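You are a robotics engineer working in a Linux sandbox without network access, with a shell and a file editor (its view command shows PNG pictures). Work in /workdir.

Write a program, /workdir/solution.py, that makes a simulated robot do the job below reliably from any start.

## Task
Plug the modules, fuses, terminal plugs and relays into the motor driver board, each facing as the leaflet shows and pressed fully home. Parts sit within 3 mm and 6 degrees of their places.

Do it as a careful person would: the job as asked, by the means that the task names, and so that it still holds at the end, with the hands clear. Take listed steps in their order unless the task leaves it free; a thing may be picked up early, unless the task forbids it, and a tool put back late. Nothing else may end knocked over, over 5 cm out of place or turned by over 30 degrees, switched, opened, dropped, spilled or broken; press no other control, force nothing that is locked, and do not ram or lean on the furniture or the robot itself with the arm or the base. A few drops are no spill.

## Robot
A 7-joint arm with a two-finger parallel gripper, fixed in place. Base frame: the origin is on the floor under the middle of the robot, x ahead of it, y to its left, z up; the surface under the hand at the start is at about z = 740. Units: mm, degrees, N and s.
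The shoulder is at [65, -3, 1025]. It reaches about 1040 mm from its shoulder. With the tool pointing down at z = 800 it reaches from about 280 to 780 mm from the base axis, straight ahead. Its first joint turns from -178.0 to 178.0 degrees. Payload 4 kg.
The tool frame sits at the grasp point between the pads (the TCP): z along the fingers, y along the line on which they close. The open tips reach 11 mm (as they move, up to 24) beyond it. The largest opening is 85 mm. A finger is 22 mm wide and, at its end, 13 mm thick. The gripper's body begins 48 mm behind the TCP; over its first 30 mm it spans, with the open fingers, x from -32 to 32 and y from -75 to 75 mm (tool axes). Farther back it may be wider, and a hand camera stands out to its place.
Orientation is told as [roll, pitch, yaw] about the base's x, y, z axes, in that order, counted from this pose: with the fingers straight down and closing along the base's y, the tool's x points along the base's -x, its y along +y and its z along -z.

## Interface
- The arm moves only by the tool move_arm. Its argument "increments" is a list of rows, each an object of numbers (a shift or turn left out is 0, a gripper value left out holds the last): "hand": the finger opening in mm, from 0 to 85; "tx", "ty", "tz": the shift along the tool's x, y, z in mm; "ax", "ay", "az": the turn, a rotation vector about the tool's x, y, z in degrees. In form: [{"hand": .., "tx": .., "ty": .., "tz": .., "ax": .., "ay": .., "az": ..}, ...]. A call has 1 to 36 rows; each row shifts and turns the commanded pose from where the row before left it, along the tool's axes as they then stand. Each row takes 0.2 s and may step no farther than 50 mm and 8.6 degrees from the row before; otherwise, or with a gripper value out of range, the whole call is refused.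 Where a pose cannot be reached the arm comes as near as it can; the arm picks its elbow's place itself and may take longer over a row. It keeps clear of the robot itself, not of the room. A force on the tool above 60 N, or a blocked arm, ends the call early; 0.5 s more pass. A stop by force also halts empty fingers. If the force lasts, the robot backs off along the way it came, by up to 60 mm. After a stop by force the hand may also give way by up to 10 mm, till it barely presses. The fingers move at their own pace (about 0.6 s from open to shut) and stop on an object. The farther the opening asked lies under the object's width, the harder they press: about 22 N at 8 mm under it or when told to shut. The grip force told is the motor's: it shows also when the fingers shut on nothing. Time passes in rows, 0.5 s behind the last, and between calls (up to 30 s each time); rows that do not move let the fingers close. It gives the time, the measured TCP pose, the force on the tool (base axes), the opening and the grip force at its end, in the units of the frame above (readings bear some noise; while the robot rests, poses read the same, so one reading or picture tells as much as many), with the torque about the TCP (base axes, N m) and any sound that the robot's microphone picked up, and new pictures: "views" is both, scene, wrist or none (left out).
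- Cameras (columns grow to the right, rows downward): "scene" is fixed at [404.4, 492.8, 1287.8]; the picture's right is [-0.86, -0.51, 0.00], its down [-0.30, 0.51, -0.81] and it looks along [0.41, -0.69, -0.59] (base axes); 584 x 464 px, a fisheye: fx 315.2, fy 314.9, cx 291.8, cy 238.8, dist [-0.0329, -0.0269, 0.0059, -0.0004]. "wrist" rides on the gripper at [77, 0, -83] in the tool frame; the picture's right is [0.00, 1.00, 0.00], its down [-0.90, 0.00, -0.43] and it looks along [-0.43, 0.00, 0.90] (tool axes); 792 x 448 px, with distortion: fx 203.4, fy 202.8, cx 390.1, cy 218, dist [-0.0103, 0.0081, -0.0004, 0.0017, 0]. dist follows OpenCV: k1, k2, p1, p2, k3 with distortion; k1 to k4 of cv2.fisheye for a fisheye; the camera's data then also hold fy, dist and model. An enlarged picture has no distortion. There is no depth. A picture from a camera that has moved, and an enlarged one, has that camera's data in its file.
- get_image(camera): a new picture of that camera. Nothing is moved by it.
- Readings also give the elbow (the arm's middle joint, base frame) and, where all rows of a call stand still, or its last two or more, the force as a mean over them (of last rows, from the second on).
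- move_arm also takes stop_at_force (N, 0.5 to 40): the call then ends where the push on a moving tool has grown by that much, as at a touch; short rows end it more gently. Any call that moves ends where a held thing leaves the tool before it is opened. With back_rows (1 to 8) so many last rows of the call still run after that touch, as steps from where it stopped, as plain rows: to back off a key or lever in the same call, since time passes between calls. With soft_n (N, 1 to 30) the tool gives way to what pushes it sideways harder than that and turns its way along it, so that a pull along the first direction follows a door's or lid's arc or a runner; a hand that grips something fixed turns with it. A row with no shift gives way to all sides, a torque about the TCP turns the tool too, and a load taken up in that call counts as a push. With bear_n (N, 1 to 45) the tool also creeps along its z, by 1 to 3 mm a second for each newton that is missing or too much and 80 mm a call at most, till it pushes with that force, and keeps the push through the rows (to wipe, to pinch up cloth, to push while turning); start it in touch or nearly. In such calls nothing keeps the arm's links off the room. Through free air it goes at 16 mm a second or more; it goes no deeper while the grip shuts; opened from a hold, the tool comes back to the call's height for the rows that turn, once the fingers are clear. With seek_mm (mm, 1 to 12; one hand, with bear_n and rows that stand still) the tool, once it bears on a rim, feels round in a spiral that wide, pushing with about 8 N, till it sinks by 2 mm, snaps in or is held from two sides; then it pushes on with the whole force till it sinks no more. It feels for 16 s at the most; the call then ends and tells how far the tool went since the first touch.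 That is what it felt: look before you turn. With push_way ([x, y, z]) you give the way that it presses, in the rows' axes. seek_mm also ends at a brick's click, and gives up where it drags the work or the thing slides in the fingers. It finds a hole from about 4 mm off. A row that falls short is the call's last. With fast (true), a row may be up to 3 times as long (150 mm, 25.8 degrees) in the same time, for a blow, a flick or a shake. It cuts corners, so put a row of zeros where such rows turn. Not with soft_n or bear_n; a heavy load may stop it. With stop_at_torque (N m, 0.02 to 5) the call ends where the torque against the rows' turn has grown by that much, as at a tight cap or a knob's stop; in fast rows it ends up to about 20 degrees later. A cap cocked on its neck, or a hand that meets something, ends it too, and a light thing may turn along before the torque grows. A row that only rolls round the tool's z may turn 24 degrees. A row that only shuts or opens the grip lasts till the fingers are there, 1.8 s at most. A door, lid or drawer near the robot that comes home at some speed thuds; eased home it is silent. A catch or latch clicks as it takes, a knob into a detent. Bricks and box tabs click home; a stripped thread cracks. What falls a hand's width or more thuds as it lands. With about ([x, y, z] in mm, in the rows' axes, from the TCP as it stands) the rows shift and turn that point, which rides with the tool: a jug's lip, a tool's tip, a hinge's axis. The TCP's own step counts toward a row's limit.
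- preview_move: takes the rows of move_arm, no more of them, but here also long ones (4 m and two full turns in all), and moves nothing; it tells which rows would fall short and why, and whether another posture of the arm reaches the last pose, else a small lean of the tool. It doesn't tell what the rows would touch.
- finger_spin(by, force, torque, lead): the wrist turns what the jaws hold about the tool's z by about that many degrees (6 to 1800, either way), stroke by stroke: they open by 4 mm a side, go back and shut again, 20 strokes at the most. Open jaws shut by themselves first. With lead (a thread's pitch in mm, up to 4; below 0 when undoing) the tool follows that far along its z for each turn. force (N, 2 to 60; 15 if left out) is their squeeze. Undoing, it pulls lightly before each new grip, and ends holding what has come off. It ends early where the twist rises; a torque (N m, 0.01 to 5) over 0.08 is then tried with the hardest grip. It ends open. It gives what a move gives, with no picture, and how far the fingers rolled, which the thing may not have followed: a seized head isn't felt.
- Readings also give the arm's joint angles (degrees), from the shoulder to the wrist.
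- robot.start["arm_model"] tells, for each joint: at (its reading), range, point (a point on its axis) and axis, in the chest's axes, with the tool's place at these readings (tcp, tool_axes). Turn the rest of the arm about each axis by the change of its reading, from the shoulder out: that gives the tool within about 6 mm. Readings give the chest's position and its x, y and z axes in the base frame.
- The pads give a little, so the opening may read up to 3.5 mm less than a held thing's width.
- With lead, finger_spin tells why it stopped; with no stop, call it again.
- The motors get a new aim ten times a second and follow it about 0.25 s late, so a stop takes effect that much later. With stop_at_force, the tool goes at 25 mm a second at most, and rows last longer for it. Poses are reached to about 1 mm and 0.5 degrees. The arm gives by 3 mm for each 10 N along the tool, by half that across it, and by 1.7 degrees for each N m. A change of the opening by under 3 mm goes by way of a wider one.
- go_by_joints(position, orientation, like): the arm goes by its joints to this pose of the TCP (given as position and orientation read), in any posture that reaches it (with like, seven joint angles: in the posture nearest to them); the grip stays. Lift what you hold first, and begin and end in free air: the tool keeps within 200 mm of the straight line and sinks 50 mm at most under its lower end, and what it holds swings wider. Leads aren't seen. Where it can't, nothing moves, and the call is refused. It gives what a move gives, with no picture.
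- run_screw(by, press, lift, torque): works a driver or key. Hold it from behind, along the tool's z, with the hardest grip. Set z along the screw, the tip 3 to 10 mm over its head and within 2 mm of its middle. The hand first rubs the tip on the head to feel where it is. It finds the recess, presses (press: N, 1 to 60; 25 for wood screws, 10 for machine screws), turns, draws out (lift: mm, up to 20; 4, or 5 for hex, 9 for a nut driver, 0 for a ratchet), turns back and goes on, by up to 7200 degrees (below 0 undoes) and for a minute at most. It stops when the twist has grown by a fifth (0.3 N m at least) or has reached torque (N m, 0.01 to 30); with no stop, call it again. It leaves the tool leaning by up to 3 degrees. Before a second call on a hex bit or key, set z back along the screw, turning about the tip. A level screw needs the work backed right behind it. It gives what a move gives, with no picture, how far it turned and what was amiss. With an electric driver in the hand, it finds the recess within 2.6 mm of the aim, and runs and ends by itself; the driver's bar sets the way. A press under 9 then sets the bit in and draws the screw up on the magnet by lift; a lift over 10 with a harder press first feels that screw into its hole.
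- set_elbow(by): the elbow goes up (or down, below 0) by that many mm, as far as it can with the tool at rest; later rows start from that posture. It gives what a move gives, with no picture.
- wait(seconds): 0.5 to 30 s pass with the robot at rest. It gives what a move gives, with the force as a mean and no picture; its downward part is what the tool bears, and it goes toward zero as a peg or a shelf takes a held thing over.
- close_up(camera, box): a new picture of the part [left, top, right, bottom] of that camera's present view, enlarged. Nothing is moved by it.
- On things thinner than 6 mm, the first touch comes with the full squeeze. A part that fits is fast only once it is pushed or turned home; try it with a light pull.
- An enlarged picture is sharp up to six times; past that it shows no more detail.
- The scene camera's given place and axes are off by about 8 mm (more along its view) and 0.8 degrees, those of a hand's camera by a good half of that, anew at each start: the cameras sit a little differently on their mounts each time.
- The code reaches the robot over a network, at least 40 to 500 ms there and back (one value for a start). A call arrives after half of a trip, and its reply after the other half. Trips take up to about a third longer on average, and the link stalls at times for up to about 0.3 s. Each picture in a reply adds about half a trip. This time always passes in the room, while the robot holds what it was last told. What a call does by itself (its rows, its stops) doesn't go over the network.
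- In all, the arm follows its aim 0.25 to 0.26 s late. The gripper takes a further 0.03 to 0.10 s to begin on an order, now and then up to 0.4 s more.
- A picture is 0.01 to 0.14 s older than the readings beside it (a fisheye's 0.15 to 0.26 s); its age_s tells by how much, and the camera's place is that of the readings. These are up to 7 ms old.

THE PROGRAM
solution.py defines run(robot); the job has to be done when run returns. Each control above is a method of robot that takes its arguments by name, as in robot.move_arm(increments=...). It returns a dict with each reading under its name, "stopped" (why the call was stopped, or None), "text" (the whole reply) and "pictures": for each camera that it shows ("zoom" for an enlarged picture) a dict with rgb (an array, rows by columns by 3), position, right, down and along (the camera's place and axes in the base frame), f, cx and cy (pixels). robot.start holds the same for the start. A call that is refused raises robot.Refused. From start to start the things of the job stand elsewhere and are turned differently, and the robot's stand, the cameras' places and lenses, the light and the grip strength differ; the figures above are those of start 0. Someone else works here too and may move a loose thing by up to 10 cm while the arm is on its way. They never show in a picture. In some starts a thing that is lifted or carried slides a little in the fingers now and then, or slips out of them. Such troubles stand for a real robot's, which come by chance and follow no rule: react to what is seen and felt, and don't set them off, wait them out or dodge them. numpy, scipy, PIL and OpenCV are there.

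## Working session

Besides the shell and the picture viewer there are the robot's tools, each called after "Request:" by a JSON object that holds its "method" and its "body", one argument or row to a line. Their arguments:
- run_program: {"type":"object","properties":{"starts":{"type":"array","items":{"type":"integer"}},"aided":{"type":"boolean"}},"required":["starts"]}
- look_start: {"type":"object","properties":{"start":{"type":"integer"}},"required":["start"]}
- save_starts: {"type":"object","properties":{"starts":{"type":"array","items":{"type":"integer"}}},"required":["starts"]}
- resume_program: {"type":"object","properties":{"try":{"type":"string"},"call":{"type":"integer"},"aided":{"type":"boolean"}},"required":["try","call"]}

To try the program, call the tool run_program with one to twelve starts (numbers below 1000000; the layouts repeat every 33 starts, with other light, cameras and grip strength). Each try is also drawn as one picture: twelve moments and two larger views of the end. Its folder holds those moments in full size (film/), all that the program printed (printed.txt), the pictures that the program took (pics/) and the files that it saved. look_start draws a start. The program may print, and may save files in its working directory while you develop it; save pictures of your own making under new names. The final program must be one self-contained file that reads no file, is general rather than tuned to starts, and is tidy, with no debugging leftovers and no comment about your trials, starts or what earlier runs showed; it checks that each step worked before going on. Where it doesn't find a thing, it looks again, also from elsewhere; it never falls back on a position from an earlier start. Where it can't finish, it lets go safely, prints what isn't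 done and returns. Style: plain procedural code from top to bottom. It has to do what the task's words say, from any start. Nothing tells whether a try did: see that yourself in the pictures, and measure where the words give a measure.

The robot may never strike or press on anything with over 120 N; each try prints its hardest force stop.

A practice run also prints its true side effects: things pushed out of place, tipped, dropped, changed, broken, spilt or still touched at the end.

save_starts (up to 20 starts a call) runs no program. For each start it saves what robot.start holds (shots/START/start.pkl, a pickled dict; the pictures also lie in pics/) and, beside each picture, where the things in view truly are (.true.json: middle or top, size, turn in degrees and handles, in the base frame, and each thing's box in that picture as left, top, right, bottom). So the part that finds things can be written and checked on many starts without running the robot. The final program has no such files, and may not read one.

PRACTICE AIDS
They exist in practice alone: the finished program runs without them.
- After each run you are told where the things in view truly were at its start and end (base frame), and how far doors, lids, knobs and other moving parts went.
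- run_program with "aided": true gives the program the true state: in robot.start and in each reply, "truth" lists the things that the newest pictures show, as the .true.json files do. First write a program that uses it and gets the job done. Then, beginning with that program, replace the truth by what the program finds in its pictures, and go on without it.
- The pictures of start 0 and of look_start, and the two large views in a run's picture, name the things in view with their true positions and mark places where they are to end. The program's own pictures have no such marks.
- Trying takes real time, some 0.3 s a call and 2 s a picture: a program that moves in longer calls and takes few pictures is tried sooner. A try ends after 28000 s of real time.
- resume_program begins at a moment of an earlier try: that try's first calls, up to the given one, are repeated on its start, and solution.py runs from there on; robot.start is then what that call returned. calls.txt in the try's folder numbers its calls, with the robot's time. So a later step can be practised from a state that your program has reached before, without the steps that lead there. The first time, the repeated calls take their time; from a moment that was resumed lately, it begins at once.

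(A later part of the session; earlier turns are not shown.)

```bash
cd /workdir; cat src/10_models.py src/20_geometry.py
```

```text
"""Plug the modules, fuses, terminal plugs and relays into the motor driver board.

The hand camera surveys the table and is calibrated on the board's print. Each part is then
located by fitting a box model to close views, gripped (and set down and gripped anew if it
lies awkwardly), measured in the fingers, felt into its socket, pressed home and inspected.
Units are mm, degrees and N. A pose is a 4 x 4 matrix in the robot's base frame.
"""
import itertools
from functools import lru_cache
from types import SimpleNamespace

import cv2
import numpy as np
from scipy.optimize import least_squares
from scipy.spatial import ConvexHull
from scipy.spatial.transform import Rotation

job = SimpleNamespace()  # the robot, its last readings and what is known of the table

# ---------------------------------------------------------------------------------------------
# What the things look like
# ---------------------------------------------------------------------------------------------

# Colours relative to the table top, in log units: mean (brightness, red - green, blue - green),
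# spread of these three, and how the last two follow the brightness.
COLOURS = {
    "table": (-0.10, 0.00, 0.00, 0.25, 0.03, 0.04, 0.00, 0.00),
    "tray": (-0.80, -0.10, 0.26, 0.20, 0.04, 0.05, 0.00, 0.00),
    "socket": (-0.95, -0.08, 0.20, 0.35, 0.05, 0.08, 0.00, 0.00),
    "board": (-0.90, -0.75, -0.15, 0.30, 0.25, 0.12, 0.50, 0.20),
    "plate": (0.00, -0.07, 0.18, 0.35, 0.04, 0.06, 0.00, 0.00),
    "black": (-1.25, -0.04, 0.16, 0.25, 0.05, 0.08, 0.00, 0.00),
    "white": (0.25, -0.05, 0.14, 0.25, 0.04, 0.05, 0.00, 0.00),
    "orange": (-0.45, 0.50, -0.75, 0.35, 0.10, 0.20, 0.00, 0.00),
    "brown": (-0.40, 0.35, -0.55, 0.30, 0.08, 0.15, 0.00, 0.00),
    "red": (-0.75, 1.45, 0.10, 0.30, 0.25, 0.12, 0.00, 0.00),
    "grey": (-0.25, -0.07, 0.20, 0.25, 0.04, 0.05, 0.00, 0.00),
    "purple": (-0.85, 0.70, 1.20, 0.35, 0.18, 0.22, 0.00, 0.00),
    "green": (-0.60, -0.85, -0.50, 0.40, 0.14, 0.14, 0.00, 0.00),
    "gold": (-0.60, 0.20, -0.55, 0.40, 0.15, 0.35, 0.00, 0.00),
    "steel": (-0.15, -0.04, 0.10, 0.45, 0.05, 0.08, 0.00, 0.00),
}
COLOUR = {name: index for index, name in enumerate(COLOURS)}
ANY_COLOUR = len(COLOURS)


def box(x, y, length, width, low, high):
    """The lowest and the highest corner of a box that is centred on (x, y)."""
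    return [[x - length / 2, y - width / 2, low], [x + length / 2, y + width / 2, high]]


def model(pieces):
    """A model from (box, colour, edge radius) pieces; a radius of None marks unreliable edges."""
    boxes = np.array([piece[0] for piece in pieces], float)
    return SimpleNamespace(
        boxes=boxes,
        colours=np.array([COLOUR[piece[1]] for piece in pieces]),
        radii=np.array([np.nan if piece[2] is None else piece[2] for piece in pieces]),
        middle=(boxes[:, 0].min(0) + boxes[:, 1].max(0)) / 2)


def part_kind(colour, socket, grips, others, pieces, symmetric=False):
    """A kind of part. Its origin is where it meets the socket's top, its axes are the board's.

    The fingers may close on the `grips` boxes; with the `others` they make up its solid shape.
    """
    kind = model(pieces)
    kind.colour, kind.socket, kind.symmetric = colour, socket, symmetric
    kind.grips = np.array(grips, float)
    kind.solid = np.array(grips + others, float)
    kind.pin_length = -kind.solid[:, 0, 2].min()
    kind.height = kind.solid[:, 1, 2].max()
    return kind


def headers(count, spacing, height):
    """The solid pin rows and the visible pieces of a module's two pin headers."""
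    rows = [box(0, y, count * 2.54 - 1.9, 0.64, -6, 0) for y in (-spacing, spacing)]
    pieces = [(box(0, y, count * 2.54, 2.5, 0, height), "black", 0) for y in (-spacing, spacing)]
    pieces += [(box((i - (count - 1) / 2) * 2.54, y, 0.64, 0.64, -6, 0), "gold", None)
               for y in (-spacing, spacing) for i in range(count)]
    return rows, pieces


def processor():
    rows, pieces = headers(15, 7.62, 2.4)
    pieces += [(box(0, 0, 45, 18, 2.4, 3.8), "white", 0),
               (box(19, 0, 8.9, 7.7, 3.8, 7.75), "grey", 0.4),
               (box(-17.5, 0, 5.6, 7.2, 3.8, 6.4), "black", 0.3),
               (box(-8, 0, 3.3, 5.7, 3.8, 5.9), "red", 0.3),
               (box(3, 0, 7.5, 2.5, 3.8, 4.8), "black", None),
               (box(3, 0, 2.5, 7.5, 3.8, 4.8), "black", None),
               (box(3, 0, 5, 5, 3.8, 4.8), "black", None)]
    return part_kind("white", "processor", [box(0, 0, 45, 18, 0, 4)],
                     rows + [box(19, 0, 7, 7.7, 4, 7.8), box(-13, 0, 14, 7, 4, 6.3)], pieces)


def display():
    rows, pieces = headers(6, 7.62, 3)
    body = box(0, 0, 49.9, 18.9, 3, 11.5)
    pieces.append((body, "black", 0))
    for x in (-18.6, -6.87, 4.87, 16.6):
        pieces += [(box(x, y, 5, 1.3, 11.5, 11.55), "white", 0) for y in (-6.6, 0, 6.6)]
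        pieces += [(box(x + dx, y, 1.3, 5, 11.5, 11.55), "white", 0)
                   for dx in (-3.3, 3.3) for y in (-3.3, 3.3)]
        pieces.append((box(x + 5.55, -6.7, 1.6, 1.6, 11.5, 11.55), "white", None))
    return part_kind("black", "display", [body], rows + [box(0, 0, 15.2, 17.7, 0, 3)], pieces)


def driver():
    rows, pieces = headers(8, 6.35, 2.4)
    heat_sink = box(2.5, 0, 11.5, 9.5, 4, 16.3)
    pieces += [(box(0, 0, 20.3, 15.35, 2.4, 4), "purple", 0), (heat_sink, "purple", 0),
               (box(-7, 0, 3.3, 3.3, 4, 5.4), "white", None)]
    return part_kind("purple", "driver", [heat_sink, box(0, 0, 20.3, 15.35, 0, 4)], rows, pieces)


def fuse(colour):
    pieces = [(box(0, 0, 18.35, 3.85, 0, 10.2), colour, 0.4),
              (box(0, 0, 18.95, 5.1, 10.2, 12.3), colour, 0.4)]
    pieces += [(box(x, 0, 5.1, 0.8, -6.4, 0), "steel", 0) for x in (-4.65, 4.65)]
    return part_kind(colour, "fuse", [box(0, 0, 18.7, 4, 0, 12.3)],
                     [box(0, 0, 18.7, 5.1, 10.2, 12.3), box(0, 0, 14.4, 0.8, -6.5, 0)],
                     pieces, symmetric=True)


def plug(ways, socket):
    body = box(0, -2.05, ways * 5.06, 13.9, 0, 11.95)
    shank = box(0, 0, ways * 5.08 - 0.85, 6.55, -8, 0)
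    pieces = [(body, "green", 0.7), (shank, "green", 0.2)]
    for x in (np.arange(ways) - (ways - 1) / 2) * 5.08:
        pieces += [(box(x, -9, 3.2, 0.2, 3, 8), "black", 0),
                   (box(x, -0.8, 2.5, 2.5, 11.95, 12.2), "steel", None)]
    return part_kind("green", socket, [body], [shank], pieces)


def relay():
    pieces = [(box(0, 0, 21.35, 27.75, 3.55, 34.9), "orange", 0.9),
              (box(0, 0, 21.25, 27.7, 0, 3.55), "black", 0),
              (box(0, 9, 18.1, 6.8, 34.9, 34.92), "white", 0)]
    pieces += [(box(x, y, 3.9, 0.8, -7, 0), "steel", 0)
               for x, y in ((-5.6, -8), (0, -8), (5.6, -8), (-2.8, 8), (2.8, 8))]
    return part_kind("orange", "relay", [box(0, 0, 21.5, 27.8, 0, 35)],
                     [box(0, -8, 15, 0.8, -7, 0), box(0, 8, 9.5, 0.8, -7, 0)], pieces)


KINDS = {
    "processor module": processor(), "display module": display(), "stepper driver": driver(),
    "grey fuse": fuse("grey"), "brown fuse": fuse("brown"), "red fuse": fuse("red"),
    "wide plug": plug(4, "wide"), "narrow plug": plug(2, "narrow"), "relay": relay(),
}
LOOK_ALIKES = {"wide plug": "narrow plug", "narrow plug": "wide plug",
               "relay": "brown fuse", "brown fuse": "relay"}

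# The board's frame: origin in the middle of its top face, x along its print, y towards the relays.
# The places are in the order of the leaflet's steps.
PLACES = [
    ("PROCESSOR", "processor module", 55, -4), ("DISPLAY", "display module", 55, 56),
    ("DRIVER 1", "stepper driver", -105, -4), ("DRIVER 2", "stepper driver", -55, -4),
    ("DRIVER 3", "stepper driver", -5, -4),
    ("FUSE 2 A", "grey fuse", 115, 56), ("FUSE 5 A", "brown fuse", 115, -4),
    ("FUSE 10 A", "red fuse", 115, -58),
    ("MOTOR 1", "wide plug", -105, -58), ("MOTOR 2", "wide plug", -55, -58),
    ("MOTOR 3", "wide plug", -5, -58), ("12 V IN", "narrow plug", 55, -58),
    ("RELAY 1", "relay", -105, 56), ("RELAY 2", "relay", -55, 56), ("RELAY 3", "relay", -5, 56),
]
# Length, width and height of each socket, then length and width of the outline printed round it.
SOCKETS = {
    "processor": (42.55, 20.5, 8.5, 46.14, 24.14), "display": (20, 20.5, 8.5, 23.7, 24.13),
    "driver": (24.5, 18, 8.5, 28.16, 21.8), "fuse": (22, 8, 11, 25.56, 11.73),
    "wide": (24.5, 11.5, 11, 28.12, 15.3), "narrow": (14.5, 11.5, 11, 18.1, 15.3),
    "relay": (24, 30, 12, 27.67, 33.9),
}
# The empty holders on the two trays beside the board.
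HOLDERS = [
    ("relay", -315, 55), ("driver", -270, 55), ("processor", -210, 55), ("driver", -315, 0),
    ("fuse", -270, 0), ("relay", -225, 0), ("fuse", -315, -55), ("wide", -270, -55),
    ("narrow", -225, -55), ("display", 235, 55), ("relay", 310, 55), ("driver", 220, 0),
    ("wide", 310, 0), ("wide", 220, -55), ("fuse", 285, -55),
]
BOARD_HEIGHT = 13.6
TABLE_GUESS = 740.0


def fixture():
    """The board on its base plate with the trays beside it, lowest pieces first."""
    low, deck = -BOARD_HEIGHT, 4 - BOARD_HEIGHT
    pieces = [(box(-270, 0, 190, 170, low, deck), "tray", None),
              (box(265, 0, 160, 170, low, deck), "tray", None),
              (box(0, 0, 310, 192, low, deck), "plate", None),
              (box(0, 0, 280, 180, -1.6, 0), "board", None)]
    pieces += [(box(x, y, *SOCKETS[socket][:2], deck, deck + 10.2), "socket", None)
               for socket, x, y in HOLDERS]
    pieces += [(box(x, 22, 7, 7, 0, 6.5), "steel", None) for x in (-130, -80, -30)]
    for _, name, x, y in PLACES:
        length, width, height = SOCKETS[KINDS[name].socket][:3]
        colour = "green" if KINDS[name].colour == "green" else "socket"
        pieces.append((box(x, y, length, width, 0, height), colour, None))
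    return model(pieces)


FIXTURE = fixture()

# The leaflet's frame: origin in the middle of its foot edge, y to its back.
LEAFLET_WIDTH, LEAFLET_LENGTH, LEAFLET_LEAN, LEAFLET_DEPTH = 420, 297, 27, 193

# The hand, in tool axes; the fingers come on top of these boxes.
FINGER_WIDTH, FINGER_THICKNESS, FINGER_LENGTH = 22, 13, 38
HAND = np.array([
    box(0, 0, 16, 150, -92, -30), box(0, 0, 64, 150, -78, -48), box(0, 0, 80, 80, -340, -78),
    box(-41, 0, 28, 38, -120, -82), box(63, 0, 50, 34, -120, -80), box(93, 0, 10, 34, -112, -90),
    box(60, 0, 44, 90, -160, -130)], float)

# The arm: upper arm, forearm and wrist-to-TCP lengths, and joint limits less a margin.
UPPER_ARM, FOREARM, WRIST = 420.8, 314.4, 309.5
JOINT_LIMITS = np.array([170, 120, 170, 141, 168, 113, 166])


# ---------------------------------------------------------------------------------------------
# Poses, rays, collisions and reach
# ---------------------------------------------------------------------------------------------

UP = np.array([0.0, 0.0, 1.0])
TOOL_DOWN = np.diag([-1.0, 1.0, -1.0])


def turn(axis, degrees):
    """The rotation matrix (or stack of them) about the x, y or z axis."""
    vector = np.radians(np.asarray(degrees, float))[..., None] * np.eye(3)["xyz".index(axis)]
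    return Rotation.from_rotvec(vector).as_matrix()


def make_pose(axes=np.eye(3), position=(0, 0, 0)):
    axes, position = np.asarray(axes, float), np.asarray(position, float)
    pose = np.zeros(np.broadcast_shapes(axes.shape[:-2], position.shape[:-1]) + (4, 4))
    pose[..., :3, :3], pose[..., :3, 3], pose[..., 3, 3] = axes, position, 1
    return pose


def inverse(pose):
    axes = np.swapaxes(pose[..., :3, :3], -1, -2)
    return make_pose(axes, -(axes @ pose[..., :3, 3:])[..., 0])


def shifted(pose, offset):
    return make_pose(pose[..., :3, :3], pose[..., :3, 3] + offset)


def place(pose, points):
    """Points given in a pose's frame, in the base frame."""
    return points @ pose[:3, :3].T + pose[:3, 3]


def twisted(pose, pivot, twist):
    """A pose turned about its own point `pivot` by twist[:3] (radians), then shifted by twist[3:]."""
    axes = Rotation.from_rotvec(twist[..., :3]).as_matrix() @ pose[..., :3, :3]
    return make_pose(axes, pose[..., :3, 3] + (pose[..., :3, :3] - axes) @ pivot + twist[..., 3:])


def difference(pose, other, pivot=np.zeros(3)):
    """The twist that takes `pose` to `other`."""
    rotation = Rotation.from_matrix(other[:3, :3] @ pose[:3, :3].T).as_rotvec()
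    return np.r_[rotation, place(other, pivot) - place(pose, pivot)]


def apart(pose, other, pivot=np.zeros(3)):
    """The distance and the angle between two poses."""
    twist = difference(pose, other, pivot)
    return np.linalg.norm(twist[3:]), np.degrees(np.linalg.norm(twist[:3]))


def unit(vectors):
    return vectors / np.maximum(np.linalg.norm(vectors, axis=-1, keepdims=True), 1e-9)


def corners(boxes):
    picks = np.array(list(itertools.product((0, 1), repeat=3)))
    return boxes[..., picks, np.arange(3)]


def cast(boxes, origin, rays):
    """Where rays first meet the boxes: distance in ray lengths, box (-1 for none), face axis."""
    steps = (1 / np.where(abs(rays) < 1e-9, 1e-9, rays)).astype(np.float32)
    origin = np.broadcast_to(origin, rays.shape).astype(np.float32)
    boxes = boxes.astype(np.float32)
    entries, leave = [], np.inf
    for axis in range(3):
        low = (boxes[:, 0, axis] - origin[:, axis, None]) * steps[:, axis, None]
        high = (boxes[:, 1, axis] - origin[:, axis, None]) * steps[:, axis, None]
        entries.append(np.minimum(low, high))
        leave = np.minimum(leave, np.maximum(low, high))
    enter = np.maximum(np.maximum(entries[0], entries[1]), entries[2])
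    enter[(enter > leave) | (leave < 0)] = np.inf
    rows, first = np.arange(len(rays)), enter.argmin(1)
    distance = enter[rows, first]
    face = np.argmax([entry[rows, first] for entry in entries], axis=0)
    return distance, np.where(np.isfinite(distance), first, -1), face


def hidden(bodies, eye, points):
    """Which points lie behind one of the (pose, boxes) bodies, seen from `eye`."""
    behind = np.zeros(len(points), bool)
    for pose, boxes in bodies:
        back = inverse(pose)
        origin = place(back, eye)
        rays = place(back, points) - origin
        behind |= (1 - cast(boxes, origin, rays)[0]) * np.linalg.norm(rays, axis=1) > 0.8
    return behind


def oriented(poses, boxes):
    """Centres, axes and half sizes of boxes (B, or P x B) at P poses, as flat arrays."""
    poses = poses.reshape(-1, 4, 4)
    boxes = np.broadcast_to(boxes, (len(poses),) + boxes.shape[-3:])
    centres = np.einsum("pij,pbj->pbi", poses[:, :3, :3], boxes.mean(2)) + poses[:, None, :3, 3]
    halves = (boxes[:, :, 1] - boxes[:, :, 0]) / 2
    axes = np.repeat(poses[:, :3, :3], boxes.shape[1], axis=0)
    return centres.reshape(-1, 3), axes, halves.reshape(-1, 3)


def clearance(poses, boxes, bodies, enough=6.0):
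    """For each pose, the least gap (up to `enough`) between its boxes and the (pose, boxes) bodies."""
    centres, axes, halves = oriented(poses, boxes)
    extents = np.einsum("nij,nj->ni", abs(axes), halves) + enough
    low, high = (centres - extents).T.copy(), (centres + extents).T.copy()
    lowest, highest = low.min(1), high.max(1)
    gaps = np.full(len(centres), float(enough))
    following, last = [1, 2, 0], [2, 0, 1]
    for body in bodies:
        for centre, frame, half in zip(*oriented(*body)):
            start, end = centre - abs(frame) @ half, centre + abs(frame) @ half
            if (start > highest).any() or (end < lowest).any():
                continue
            near = np.flatnonzero(((low < end[:, None]) & (high > start[:, None])).all(0))
            if not len(near):
                continue
            own = halves[near]
            cos = np.swapaxes(axes[near], 1, 2) @ frame
            size = abs(cos)
            offset = np.einsum("nji,nj->ni", axes[near], centre - centres[near])
            own_faces = abs(offset) - own - size @ half
            its_faces = (abs(np.einsum("nij,ni->nj", cos, offset)) - half
                         - np.einsum("nij,ni->nj", size, own))
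            crossings = (abs(offset[:, last, None] * cos[:, following]
                             - offset[:, following, None] * cos[:, last])
                         - own[:, following, None] * size[:, last]
                         - own[:, last, None] * size[:, following]
                         - half[following] * size[:, :, last] - half[last] * size[:, :, following])
            sines = np.sqrt(np.maximum(1 - cos ** 2, 1e-9))
            crossings = np.where(sines > 0.1, crossings / sines, -np.inf)
            gap = np.max([own_faces.max(1), its_faces.max(1), crossings.max((1, 2))], axis=0)
            gaps[near] = np.minimum(gaps[near], gap)
    return gaps.reshape(-1, boxes.shape[-3]).min(1)


def tip_reach(opening):
    """How far the fingertips stand beyond the TCP; they swing out as the fingers shut."""
    return 24 - 57.15 + np.sqrt(57.15 ** 2 - (np.asarray(opening) / 2 - 5) ** 2)


def finger_boxes(inner, outer):
    """The room that the two fingers take between two openings (arrays give one pair for each)."""
    inner, outer = np.broadcast_arrays(np.asarray(inner, float), np.asarray(outer, float))
    side = np.full(inner.shape, FINGER_WIDTH / 2)
    back, tip = tip_reach(outer) - FINGER_LENGTH, tip_reach(inner)
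    near, far = inner / 2, outer / 2 + FINGER_THICKNESS
    boxes = np.array([[[-side, near, back], [side, far, tip]],
                      [[-side, -far, back], [side, -near, tip]]])
    return np.moveaxis(boxes, (0, 1, 2), (-3, -2, -1))


def hand_boxes(opening):
    """The hand behind its fingers."""
    knuckles = box(0, 0, 38, opening + 64, -48, tip_reach(opening) - 34)
    return np.r_[[knuckles], HAND]


def joint_angles(poses, roll):
    """Joint angles for TCP poses with the upper arm rolled by `roll`, and which are within limits."""
    axes = poses[:, :3, :3]
    roll = np.broadcast_to(np.asarray(roll, float), len(poses))
    wrist = poses[:, :3, 3] - WRIST * axes[:, :, 2] - job.shoulder
    cosine = ((wrist ** 2).sum(1) - UPPER_ARM ** 2 - FOREARM ** 2) / (2 * UPPER_ARM * FOREARM)
    elbow = np.degrees(np.arccos(np.clip(cosine, -1, 1)))
    forearm = turn("z", -roll) @ turn("y", elbow)
    arm = UPPER_ARM * UP + FOREARM * forearm[:, :, 2]
    spare = wrist[:, 0] ** 2 + wrist[:, 1] ** 2 - arm[:, 1] ** 2
    radius = np.sqrt(np.maximum(spare, 1))
    pan = np.degrees(np.arctan2(wrist[:, 1], wrist[:, 0]) - np.arctan2(arm[:, 1], radius))
    lift = np.degrees(np.arctan2(radius, wrist[:, 2]) - np.arctan2(arm[:, 0], arm[:, 2]))
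    rest = np.swapaxes(turn("z", pan) @ turn("y", lift) @ forearm, 1, 2) @ axes @ turn("z", 180)
    angles = np.c_[pan, lift, roll, elbow,
                   -np.degrees(np.arctan2(rest[:, 1, 2], rest[:, 0, 2])),
                   np.degrees(np.arccos(np.clip(rest[:, 2, 2], -1, 1))),
                   -np.degrees(np.arctan2(rest[:, 2, 1], -rest[:, 2, 0]))]
    fine = (abs(angles) < JOINT_LIMITS).all(1) & (elbow > 18) & (spare > 130 ** 2)
    return angles, fine & (angles[:, 5] > 12)


def posture(poses):
    """The easiest joint angles for each TCP pose, and their strain (infinite if out of reach)."""
    best, strain = np.zeros((len(poses), 7)), np.full(len(poses), np.inf)
    for roll in (0, 30, -30, 55, -55):
        todo = np.flatnonzero(strain > abs(roll) / 30)
        if not len(todo):
            break
        angles, fine = joint_angles(poses[todo], roll)
        room = np.c_[JOINT_LIMITS - abs(angles), angles[:, 3] - 18, angles[:, 5] - 12].min(1)
        cost = np.where(fine, abs(roll) / 30 + np.clip(1 - room / 12, 0, 1), np.inf)
        better = cost < strain[todo]
        best[todo[better]], strain[todo[better]] = angles[better], cost[better]
    return best, strain


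def table_body():
    return make_pose(), np.array([box(600, 0, 1600, 2400, job.table - 100, job.table)])


def leaflet_bodies():
    """The leaning sheet and the stand behind it."""
    sheet = box(0, 6, LEAFLET_WIDTH + 8, 20, 0, LEAFLET_LENGTH + 4)
    stand = box(0, LEAFLET_DEPTH / 2, LEAFLET_WIDTH + 8, LEAFLET_DEPTH + 4, 0, 5)
    return [(job.leaflet @ make_pose(turn("x", -LEAFLET_LEAN)), np.array([sheet])),
            (job.leaflet, np.array([stand]))]


def part_body(part):
    """The room that a part takes; generous while its pose isn't known."""
    if part.pose is not None:
        return part.pose, KINDS[part.name].solid
    size = 64 if part.name in ("relay", "display module", "processor module") else 38
    top = job.table + (56 if part.name == "relay" else 36)
    return make_pose(), np.array([box(*part.point[:2], size, size, job.table, top)])


def surroundings(but=None):
    """All that the hand must keep clear of, as (pose, boxes) bodies."""
    bodies = [table_body()]
    if job.board is not None:
        bodies.append((job.board, FIXTURE.boxes))
    if job.leaflet is not None:
        bodies += leaflet_bodies()
    return bodies + [part_body(part) for part in job.loose + job.fitted if part is not but]
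```

```bash
cd /workdir; cat src/30_vision.py
```

```text
# ---------------------------------------------------------------------------------------------
# Pictures, and fitting models to them
# ---------------------------------------------------------------------------------------------

PALETTE = np.array(list(COLOURS.values()), np.float32)


def mounted(camera, error):
    """A camera pose corrected by the error of its mount (rotation vector, shift)."""
    return camera @ make_pose(Rotation.from_rotvec(error[:3]).as_matrix(), error[3:])


def camera_pose(picture):
    axes = np.array([picture["right"], picture["down"], picture["along"]]).T
    return make_pose(Rotation.from_matrix(axes).as_matrix(), picture["position"])


def make_view(picture):
    told = camera_pose(picture)
    return SimpleNamespace(
        rgb=cv2.GaussianBlur(np.asarray(picture["rgb"], np.float32), (0, 0), 0.6),
        told=told, camera=mounted(told, job.mount_error), focal=float(picture["f"]),
        centre=np.array([picture["cx"], picture["cy"]], float),
        tool=job.tool, opening=job.reading["opening"], backdrop=None)


def look(point, span):
    """An enlarged picture of the hand camera round a point, `span` mm high."""
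    lens = job.lens
    x, y, depth = place(inverse(job.tool @ job.mount), np.asarray(point, float))
    zoom = np.clip(lens.size[1] * depth / (lens.focal * span), 1, 6)
    half = lens.size / (2 * zoom)
    middle = np.clip(lens.centre + lens.focal * np.array([x, y]) / depth, half, lens.size - half)
    frame = [int(round(value)) for value in np.r_[middle - half, middle + half]]
    reply = job.robot.close_up(camera="wrist", box=frame)
    return make_view(reply["pictures"]["zoom"])


def project(view, points, camera=None):
    camera = view.camera if camera is None else camera
    local = (points - camera[:3, 3]) @ camera[:3, :3]
    return local[..., :2] / np.maximum(local[..., 2:], 1) * view.focal + view.centre


def pixel_rays(view, pixels):
    """Rays through pixels, each as long as one unit of depth."""
    local = np.c_[(pixels - view.centre) / view.focal, np.ones(len(pixels))]
    return local @ view.camera[:3, :3].T


def on_level(view, pixels, height):
    rays, eye = pixel_rays(view, pixels), view.camera[:3, 3]
    return eye + rays * (height - eye[2]) / np.minimum(rays[:, 2:], -1e-3)


def pixels_per_mm(view, point):
    return view.focal / max(place(inverse(view.camera), point)[2], 20)


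def inside(view, pixels, margin=0):
    size = np.array(view.rgb.shape[1::-1])
    return ((pixels >= margin) & (pixels <= size - 1 - margin)).all(-1)


def lookup(image, pixels):
    """The image's values at the nearest pixels."""
    columns = np.clip(pixels[..., 0] + 0.5, 0, image.shape[1] - 1).astype(int)
    rows = np.clip(pixels[..., 1] + 0.5, 0, image.shape[0] - 1).astype(int)
    return image[rows, columns]


def tones(rgb):
    """Brightness, red - green and blue - green, in log units relative to the table top."""
    logs = np.log((rgb + 8) / (job.table_colour + 8)).astype(np.float32)
    return logs.mean(-1), logs[..., 0] - logs[..., 1], logs[..., 2] - logs[..., 1]


def likeness(tone, colour):
    """The log likelihood of tones under a colour (or an array of colours), floored at zero."""
    model_ = np.moveaxis(PALETTE[np.minimum(colour, ANY_COLOUR - 1)], -1, 0)
    bright = tone[0] - model_[0]
    distance = ((bright / model_[3]) ** 2
                + ((tone[1] - model_[1] - model_[6] * bright) / model_[4]) ** 2
                + ((tone[2] - model_[2] - model_[7] * bright) / model_[5]) ** 2)
    density = 4 / (model_[3] * model_[4] * model_[5]) * (1 + distance / 6) ** -4.5
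    return np.log1p(density)


def paint_backdrop(view, but=None):
    """Note for each pixel the colour expected there without the part `but`."""
    view.backdrop = np.full(view.rgb.shape[:2], COLOUR["table"], np.uint8)
    shapes = []
    if job.leaflet is not None:
        shapes.append((np.vstack([place(pose, corners(boxes[0]))
                                  for pose, boxes in leaflet_bodies()]), ANY_COLOUR))
    if job.board is not None:
        shapes += zip(place(job.board, corners(FIXTURE.boxes)), FIXTURE.colours)
    others = [part for part in job.loose + job.fitted if part is not but and part.pose is not None]
    for part in others:
        shapes += [(points, ANY_COLOUR) for points in place(part.pose, corners(part_body(part)[1]))]
    fingers = finger_boxes(view.opening, view.opening)
    links = fingers + [[-4, -4, -22], [4, 4, -32]]
    shapes += [(points, ANY_COLOUR) for points in place(view.tool, corners(np.r_[fingers, links]))]
    for points, colour in shapes:
        if place(inverse(view.camera), points)[:, 2].max() > 20:
            outline = cv2.convexHull(np.clip(project(view, points), -3e4, 3e4).astype(np.int32))
            cv2.fillConvexPoly(view.backdrop, outline, int(colour))
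    view.blockers = [part_body(part) for part in others] + [(view.tool, fingers)]
    if job.board is not None:
        view.blockers.append((job.board, FIXTURE.boxes))


def evidence(view, colours, slack, shrink=1):
    """For each colour a map of how much better it explains the pixels than the backdrop does.

    The backdrop may be off by `slack` pixels; the maps are smaller by the factor `shrink`.
    """
    size = (view.rgb.shape[1] // shrink, view.rgb.shape[0] // shrink)
    rgb = view.rgb[:size[1] * shrink, :size[0] * shrink]
    tone = tones(cv2.resize(rgb, size, interpolation=cv2.INTER_AREA))
    backdrop = view.backdrop[shrink // 2::shrink, shrink // 2::shrink][:size[1], :size[0]]
    kernel = np.ones((2 * int(round(slack / shrink)) + 1,) * 2, np.uint8)
    expected = np.zeros(backdrop.shape, np.float32)
    for colour in np.unique(backdrop[backdrop != ANY_COLOUR]):
        where = cv2.dilate((backdrop == colour).astype(np.uint8), kernel) > 0
        expected[where] = np.maximum(expected[where], likeness([t[where] for t in tone], colour))
    return {colour: np.clip(likeness(tone, colour) - expected, -3, 3) * (backdrop != ANY_COLOUR)
            for colour in colours}


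@lru_cache(maxsize=None)
def silhouettes(name):
    """What a kind of part shows to each of many directions: sample points, colours and area."""
    kind, count, samples = KINDS[name], 500, 200
    heights = 1 - (2 * np.arange(count) + 1) / count
    angles = np.arange(count) * np.pi * (3 - np.sqrt(5))
    directions = np.c_[np.c_[np.cos(angles), np.sin(angles)] * np.sqrt(1 - heights ** 2)[:, None],
                       heights]
    lattice = (np.arange(700)[:, None] * np.array([0.7548777, 0.5698403]) + 0.5) % 1
    hull = corners(kind.boxes).reshape(-1, 3)
    points, colours, areas = [], [], []
    for direction in directions:
        across = unit(np.eye(3)[0] - direction[0] * direction)
        plane = np.array([across, np.cross(direction, across)])
        low, span = (hull @ plane.T).min(0), np.ptp(hull @ plane.T, axis=0)
        origins = (low + lattice * span) @ plane + 100 * direction
        distance, piece, _ = cast(kind.boxes, origins, np.tile(-direction, (len(origins), 1)))
        hits = np.flatnonzero(piece >= 0)
        areas.append(span.prod() * len(hits) / len(origins))
        hits = np.resize(hits, samples)
        points.append(origins[hits] - distance[hits, None] * direction)
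        colours.append(kind.colours[piece[hits]])
    return directions, np.array(points, np.float32), np.array(colours), np.array(areas)


def rough_scorer(name, views, point):
    """A function that scores many poses of a part by the colours that they would cover."""
    kind = KINDS[name]
    directions, points, colours, areas = silhouettes(name)
    shades, layers = np.unique(colours, return_inverse=True)
    layers = layers.reshape(colours.shape)
    hull = corners(kind.solid).reshape(-1, 3)
    prepared = []
    for view in views:
        scale = pixels_per_mm(view, point)
        shrink = max(1, int(scale / 2.2))
        maps = evidence(view, shades, 0.8 * scale, shrink)
        stack = np.array([np.pad(cv2.GaussianBlur(maps[shade], (0, 0), 0.45 * scale / shrink), 1)
                          for shade in shades])
        lens = np.diag([view.focal / shrink, view.focal / shrink, 1])
        lens[:2, 2] = (view.centre + 0.5) / shrink + 1
        prepared.append((view.camera[:3, 3], lens @ inverse(view.camera)[:3], stack))

    def score(poses):
        middles = poses[:, :3, :3] @ kind.middle + poses[:, :3, 3]
        total = np.zeros(len(poses))
        for eye, projection, stack in prepared:
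            side = (np.einsum("pji,pj->pi", poses[:, :3, :3], eye - middles) @ directions.T).argmax(1)
            matrix = (projection @ poses).astype(np.float32)
            image = matrix[:, :, :3] @ np.swapaxes(points[side], 1, 2) + matrix[:, :, 3:]
            columns = np.clip(image[:, 0] / image[:, 2], 0, stack.shape[2] - 1).astype(int)
            rows = np.clip(image[:, 1] / image[:, 2], 0, stack.shape[1] - 1).astype(int)
            total += stack[layers[side], rows, columns].mean(1) * areas[side]
        sunk = job.table - 1.5 - (poses[:, 2, :3] @ hull.T).min(1) - poses[:, 2, 3]
        return total / len(views) - 25 * np.maximum(sunk, 0)

    return score


def climb(score, poses, pivot, stages, freedom=np.eye(6)):
    """Improve poses by random steps; a stage is (poses kept, rounds, turn, shift).

    The columns of `freedom` are the twists that the steps are made of.
    """
    values = score(poses)
    for keep, rounds, angle, shift in stages:
        order = np.argsort(-values)[:keep]
        poses, values = poses[order], values[order]
        rows, tries = np.arange(len(poses)), 8
        for _ in range(rounds):
            steps = job.random.normal(size=(len(poses) * tries, 6))
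            steps *= np.repeat([np.radians(angle), shift], 3)
            steps *= job.random.uniform(0.2, 1, (len(steps), 1))
            trials = twisted(np.repeat(poses, tries, axis=0), pivot, steps @ freedom.T)
            scores = score(trials)
            best = rows * tries + scores.reshape(-1, tries).argmax(1)
            better = scores[best] > values
            poses[better], values[better] = trials[best[better]], scores[best[better]]
    order = np.argsort(-values)
    return poses[order], values[order]


def edge_points(boxes, spacing):
    """Points along the longer edges of boxes, with each one's box and the direction of its edge."""
    points, owners, directions = [], [], []
    for owner, (low, high) in enumerate(boxes):
        for axis in np.flatnonzero(high - low > 1.5):
            length = high[axis] - low[axis] - 1
            count = max(1, int(length / spacing))
            values = [[a, b] if b - a > 0.1 else [b] for a, b in zip(low, high)]
            values[axis] = low[axis] + 0.5 + length * (np.arange(count) + 0.5) / count
            for point in itertools.product(*values):
                points.append(point)
                owners.append(owner)
                directions.append(np.eye(3)[axis])
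    return np.array(points), np.array(owners), np.array(directions)


@lru_cache(maxsize=None)
def part_edges(name):
    kind = KINDS[name]
    sharp = np.flatnonzero(np.isfinite(kind.radii))
    points, owners, along = edge_points(kind.boxes[sharp], 1.4 if name == "relay" else 1.0)
    return points, sharp[owners], along


def image_normals(view, points, along):
    """The pixels of edge points, and the normals of the edges in the picture."""
    pixels = project(view, points)
    tangents = unit(project(view, points + 0.1 * along) - pixels)
    return pixels, np.c_[tangents[:, 1], -tangents[:, 0]]


def profiles(image, pixels, normals, reach):
    """The image's values on short lines across edges."""
    steps = np.arange(-reach, reach + 1)[None, :, None]
    total = 0
    for aside in (-1.5, 0, 1.5):
        starts = pixels + aside * np.c_[-normals[:, 1], normals[:, 0]]
        grid = (starts[:, None] + steps * normals[:, None]).astype(np.float32)
        total = total + cv2.remap(image, grid[..., 0], grid[..., 1], cv2.INTER_LINEAR,
                                  borderMode=cv2.BORDER_REPLICATE)
    return total / 3


def best_peaks(signal, merit):
    """For each row, the peak of `signal` with most merit: its offset from the middle, and that merit."""
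    peaks = (signal[:, 1:-1] >= signal[:, :-2]) & (signal[:, 1:-1] >= signal[:, 2:])
    merit = peaks * merit[:, 1:-1]
    rows, index = np.arange(len(signal)), merit.argmax(1) + 1
    before, at, after = signal[rows, index - 1], signal[rows, index], signal[rows, index + 1]
    fraction = np.clip(0.5 * (before - after) / np.minimum(before - 2 * at + after, -1e-6), -1, 1)
    return index + fraction - (signal.shape[1] - 1) / 2, merit.max(1)


def find_edges(name, pose, view, reach):
    """Match a part's visible edges in a view: their points, normals, pixel offsets and weights."""
    kind = KINDS[name]
    local, owners, along = part_edges(name)
    eye = view.camera[:3, 3]
    origin = place(inverse(pose), eye)
    rays = local - origin
    ranges = np.linalg.norm(rays, axis=1)
    crosswise = np.cross(unit(rays), along)
    seen = (1 - np.minimum(cast(kind.boxes, origin, rays)[0], 1)) * ranges < 0.15
    seen &= np.linalg.norm(crosswise, axis=1) > 0.25
    seen &= inside(view, project(view, place(pose, local)), reach + 5)
    seen[seen] = ~hidden(view.blockers, eye, place(pose, local[seen]))
    points, owners, crosswise = place(pose, local[seen]), owners[seen], unit(crosswise[seen])
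    pixels, normals = image_normals(view, points, along[seen] @ pose[:3, :3].T)
    pieces, faces, colours = [], [], []
    for side in (-1, 1):
        rays = pixel_rays(view, pixels + 1.2 * side * normals) @ pose[:3, :3]
        _, piece, face = cast(kind.boxes, origin, rays)
        behind = lookup(view.backdrop, pixels + 4 * side * normals)
        pieces.append(piece)
        faces.append(face)
        colours.append(np.where(piece >= 0, kind.colours[piece], behind))
    outline = (pieces[0] < 0) != (pieces[1] < 0)
    crease = (faces[0] != faces[1]) & (kind.radii[owners] < 0.3) & (pieces[0] >= 0)
    keep = outline | crease | (colours[0] != colours[1])
    if not keep.any():
        return points[keep], normals[keep], np.zeros(0), np.zeros(0)
    lines = profiles(view.rgb, pixels[keep], normals[keep], reach + 3)
    slope = np.linalg.norm(lines[:, 4:-2] - lines[:, 2:-4], axis=2)
    contrast = np.linalg.norm(np.log((lines[:, 4:-2] + 15) / (lines[:, 2:-4] + 15)), axis=2)
    tone = tones(lines)
    first, second = (np.where(colour[keep, None] == ANY_COLOUR, 2.5,
                              likeness(tone, colour[keep, None])) for colour in colours)
    first_better = np.clip(first - second, -2, 2)
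    step = (first_better[:, :-6] + first_better[:, 1:-5]
            - first_better[:, 5:-1] - first_better[:, 6:])
    nearness = np.exp(-0.5 * (np.arange(-reach, reach + 1) / (0.7 * reach)) ** 2)
    offsets, merit = best_peaks(slope, np.minimum(contrast, 0.4) * nearness / (1 + np.exp(-step / 2)))
    rounded = (kind.radii[owners] * (abs(crosswise).sum(1) - 1) * view.focal / ranges[seen]
               * ((pieces[0] == owners).astype(int) - (pieces[1] == owners)))
    weights = np.clip((merit - 0.02) / 0.1, 0, 1)
    return points[keep], normals[keep], offsets + rounded[keep], weights


def fit_edges(name, pose, views, reaches=(10, 7, 5, 3, 3), prior=None):
    """Refine a pose on the edges in the views; also gives the share of the edges that agree.

    A prior is a pose and the stiffness (6 x 6) with which the fit is drawn towards it.
    """
    middle = KINDS[name].middle
    anchor, stiffness = prior or (pose, np.diag([10.0] * 3 + [0.05] * 3))
    agreement = 0.0
    for reach in reaches:
        rows, offsets, weights = [], [], []
        for view in views:
            points, normals, offset, weight = find_edges(name, pose, view, reach)
            local = place(inverse(view.camera), points)
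            gradient = np.c_[normals, -(normals * local[:, :2]).sum(1) / local[:, 2]]
            gradient = (gradient * view.focal / local[:, 2:]) @ view.camera[:3, :3].T
            rows.append(np.c_[np.cross(points - place(pose, middle), gradient), gradient])
            offsets.append(offset)
            weights.append(weight)
        rows, offsets, weights = np.vstack(rows), np.concatenate(offsets), np.concatenate(weights)
        if len(rows) < 10:
            return pose, 0.0
        pull, twist = difference(pose, anchor, middle), np.zeros(6)
        for tolerance in np.geomspace(reach / 2, max(0.7, reach / 5), 5):
            trust = 0.2 * weights / (1 + ((offsets - rows @ twist) / tolerance) ** 2)
            twist = np.linalg.solve(rows.T @ (rows * trust[:, None]) + stiffness,
                                    rows.T @ (trust * offsets) + stiffness @ pull)
        pose = twisted(pose, middle, twist)
        agreement = np.mean((abs(offsets - rows @ twist) < 1.2) & (weights > 0.1))
    return pose, agreement


def fine_scores(name, poses, views):
    """For each pose, the colour evidence summed over the area that it shows, and that area."""
    kind = KINDS[name]
    scores, areas = np.zeros(len(poses)), np.zeros(len(poses))
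    for view in views:
        scale = pixels_per_mm(view, place(poses[0], kind.middle))
        maps = evidence(view, np.unique(kind.colours), 0.6 * scale)
        eye, stride = view.camera[:3, 3], max(1, int(scale * 0.45))
        for index, pose in enumerate(poses):
            outline = project(view, place(pose, corners(kind.boxes).reshape(-1, 3)))
            low, high = (np.clip(bound, 0, np.array(view.rgb.shape[1::-1]) - 1).astype(int)
                         for bound in (outline.min(0), outline.max(0)))
            low -= low % stride
            pixels = np.mgrid[low[0]:high[0] + 1:stride, low[1]:high[1] + 1:stride].reshape(2, -1).T
            rays = pixel_rays(view, pixels)
            depth, piece, _ = cast(kind.boxes, place(inverse(pose), eye), rays @ pose[:3, :3])
            shown = piece >= 0
            shown[shown] = ~hidden(view.blockers, eye, eye + rays[shown] * depth[shown, None])
            cell = (stride / scale) ** 2 / len(views)
            for colour, values in maps.items():
                mine = pixels[shown & (kind.colours[piece] == colour)]
                scores[index] += values[mine[:, 1], mine[:, 0]].sum() * cell
            areas[index] += shown.sum() * cell
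    return scores, areas


def distinct(name, poses, count):
    """The first `count` poses that differ from one another."""
    kind, chosen = KINDS[name], []
    half_turn = make_pose(turn("z", 180))
    for pose in poses:
        twins = chosen + [other @ half_turn for other in chosen if kind.symmetric]
        gaps = [apart(pose, other, kind.middle) for other in twins]
        if all(distance > 4 or angle > 20 for distance, angle in gaps):
            chosen.append(pose)
        if len(chosen) == count:
            break
    return chosen


def best_fit(name, poses, views, prior=None):
    """Refine candidate poses and give the best, with how sure it is."""
    fits = [fit_edges(name, pose, views, prior=prior) for pose in poses]
    scores, areas = fine_scores(name, [fit[0] for fit in fits], views)
    merits = scores + 0.5 * areas.max() * np.array([fit[1] for fit in fits])
    order = np.argsort(-merits)
    best = order[0]
    pose, agreement = fits[best]
    rivals = [merits[index] for index in order[1:] if len(distinct(name, [pose, fits[index][0]], 2)) > 1]
    return SimpleNamespace(
        name=name, pose=pose, agreement=agreement, merit=merits[best],
        match=scores[best] / max(areas[best], 1), lead=merits[best] - max(rivals, default=-1e3))


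def search_pose(name, views, point, spread):
    """The best pose of a part that lies in any way within about `spread` mm of a point."""
    middle = KINDS[name].middle
    score = rough_scorer(name, views, point)
    quarter_turns = Rotation.create_group("O").as_matrix()
    level = turn("z", job.random.uniform(0, 360, 2400)) @ np.tile(quarter_turns, (100, 1, 1))
    axes = np.r_[level, Rotation.from_quat(job.random.normal(size=(2400, 4))).as_matrix()]
    points = point + job.random.normal(size=(len(axes), 3)) * spread * np.array([1, 1, 0.6])
    poses, _ = climb(score, make_pose(axes, points - axes @ middle), middle,
                     [(300, 2, 14, 4), (120, 4, 10, 2), (40, 8, 6, 1.2)])
    seeds = np.array(distinct(name, poses, 2))
    flips = make_pose(quarter_turns, middle - quarter_turns @ middle)
    poses, _ = climb(score, np.r_[poses[:10], (seeds[:, None] @ flips).reshape(-1, 4, 4)], middle,
                     [(58, 6, 6, 2), (30, 10, 4, 0.9), (20, 10, 2, 0.4)])
    return best_fit(name, distinct(name, poses, 5), views)
```

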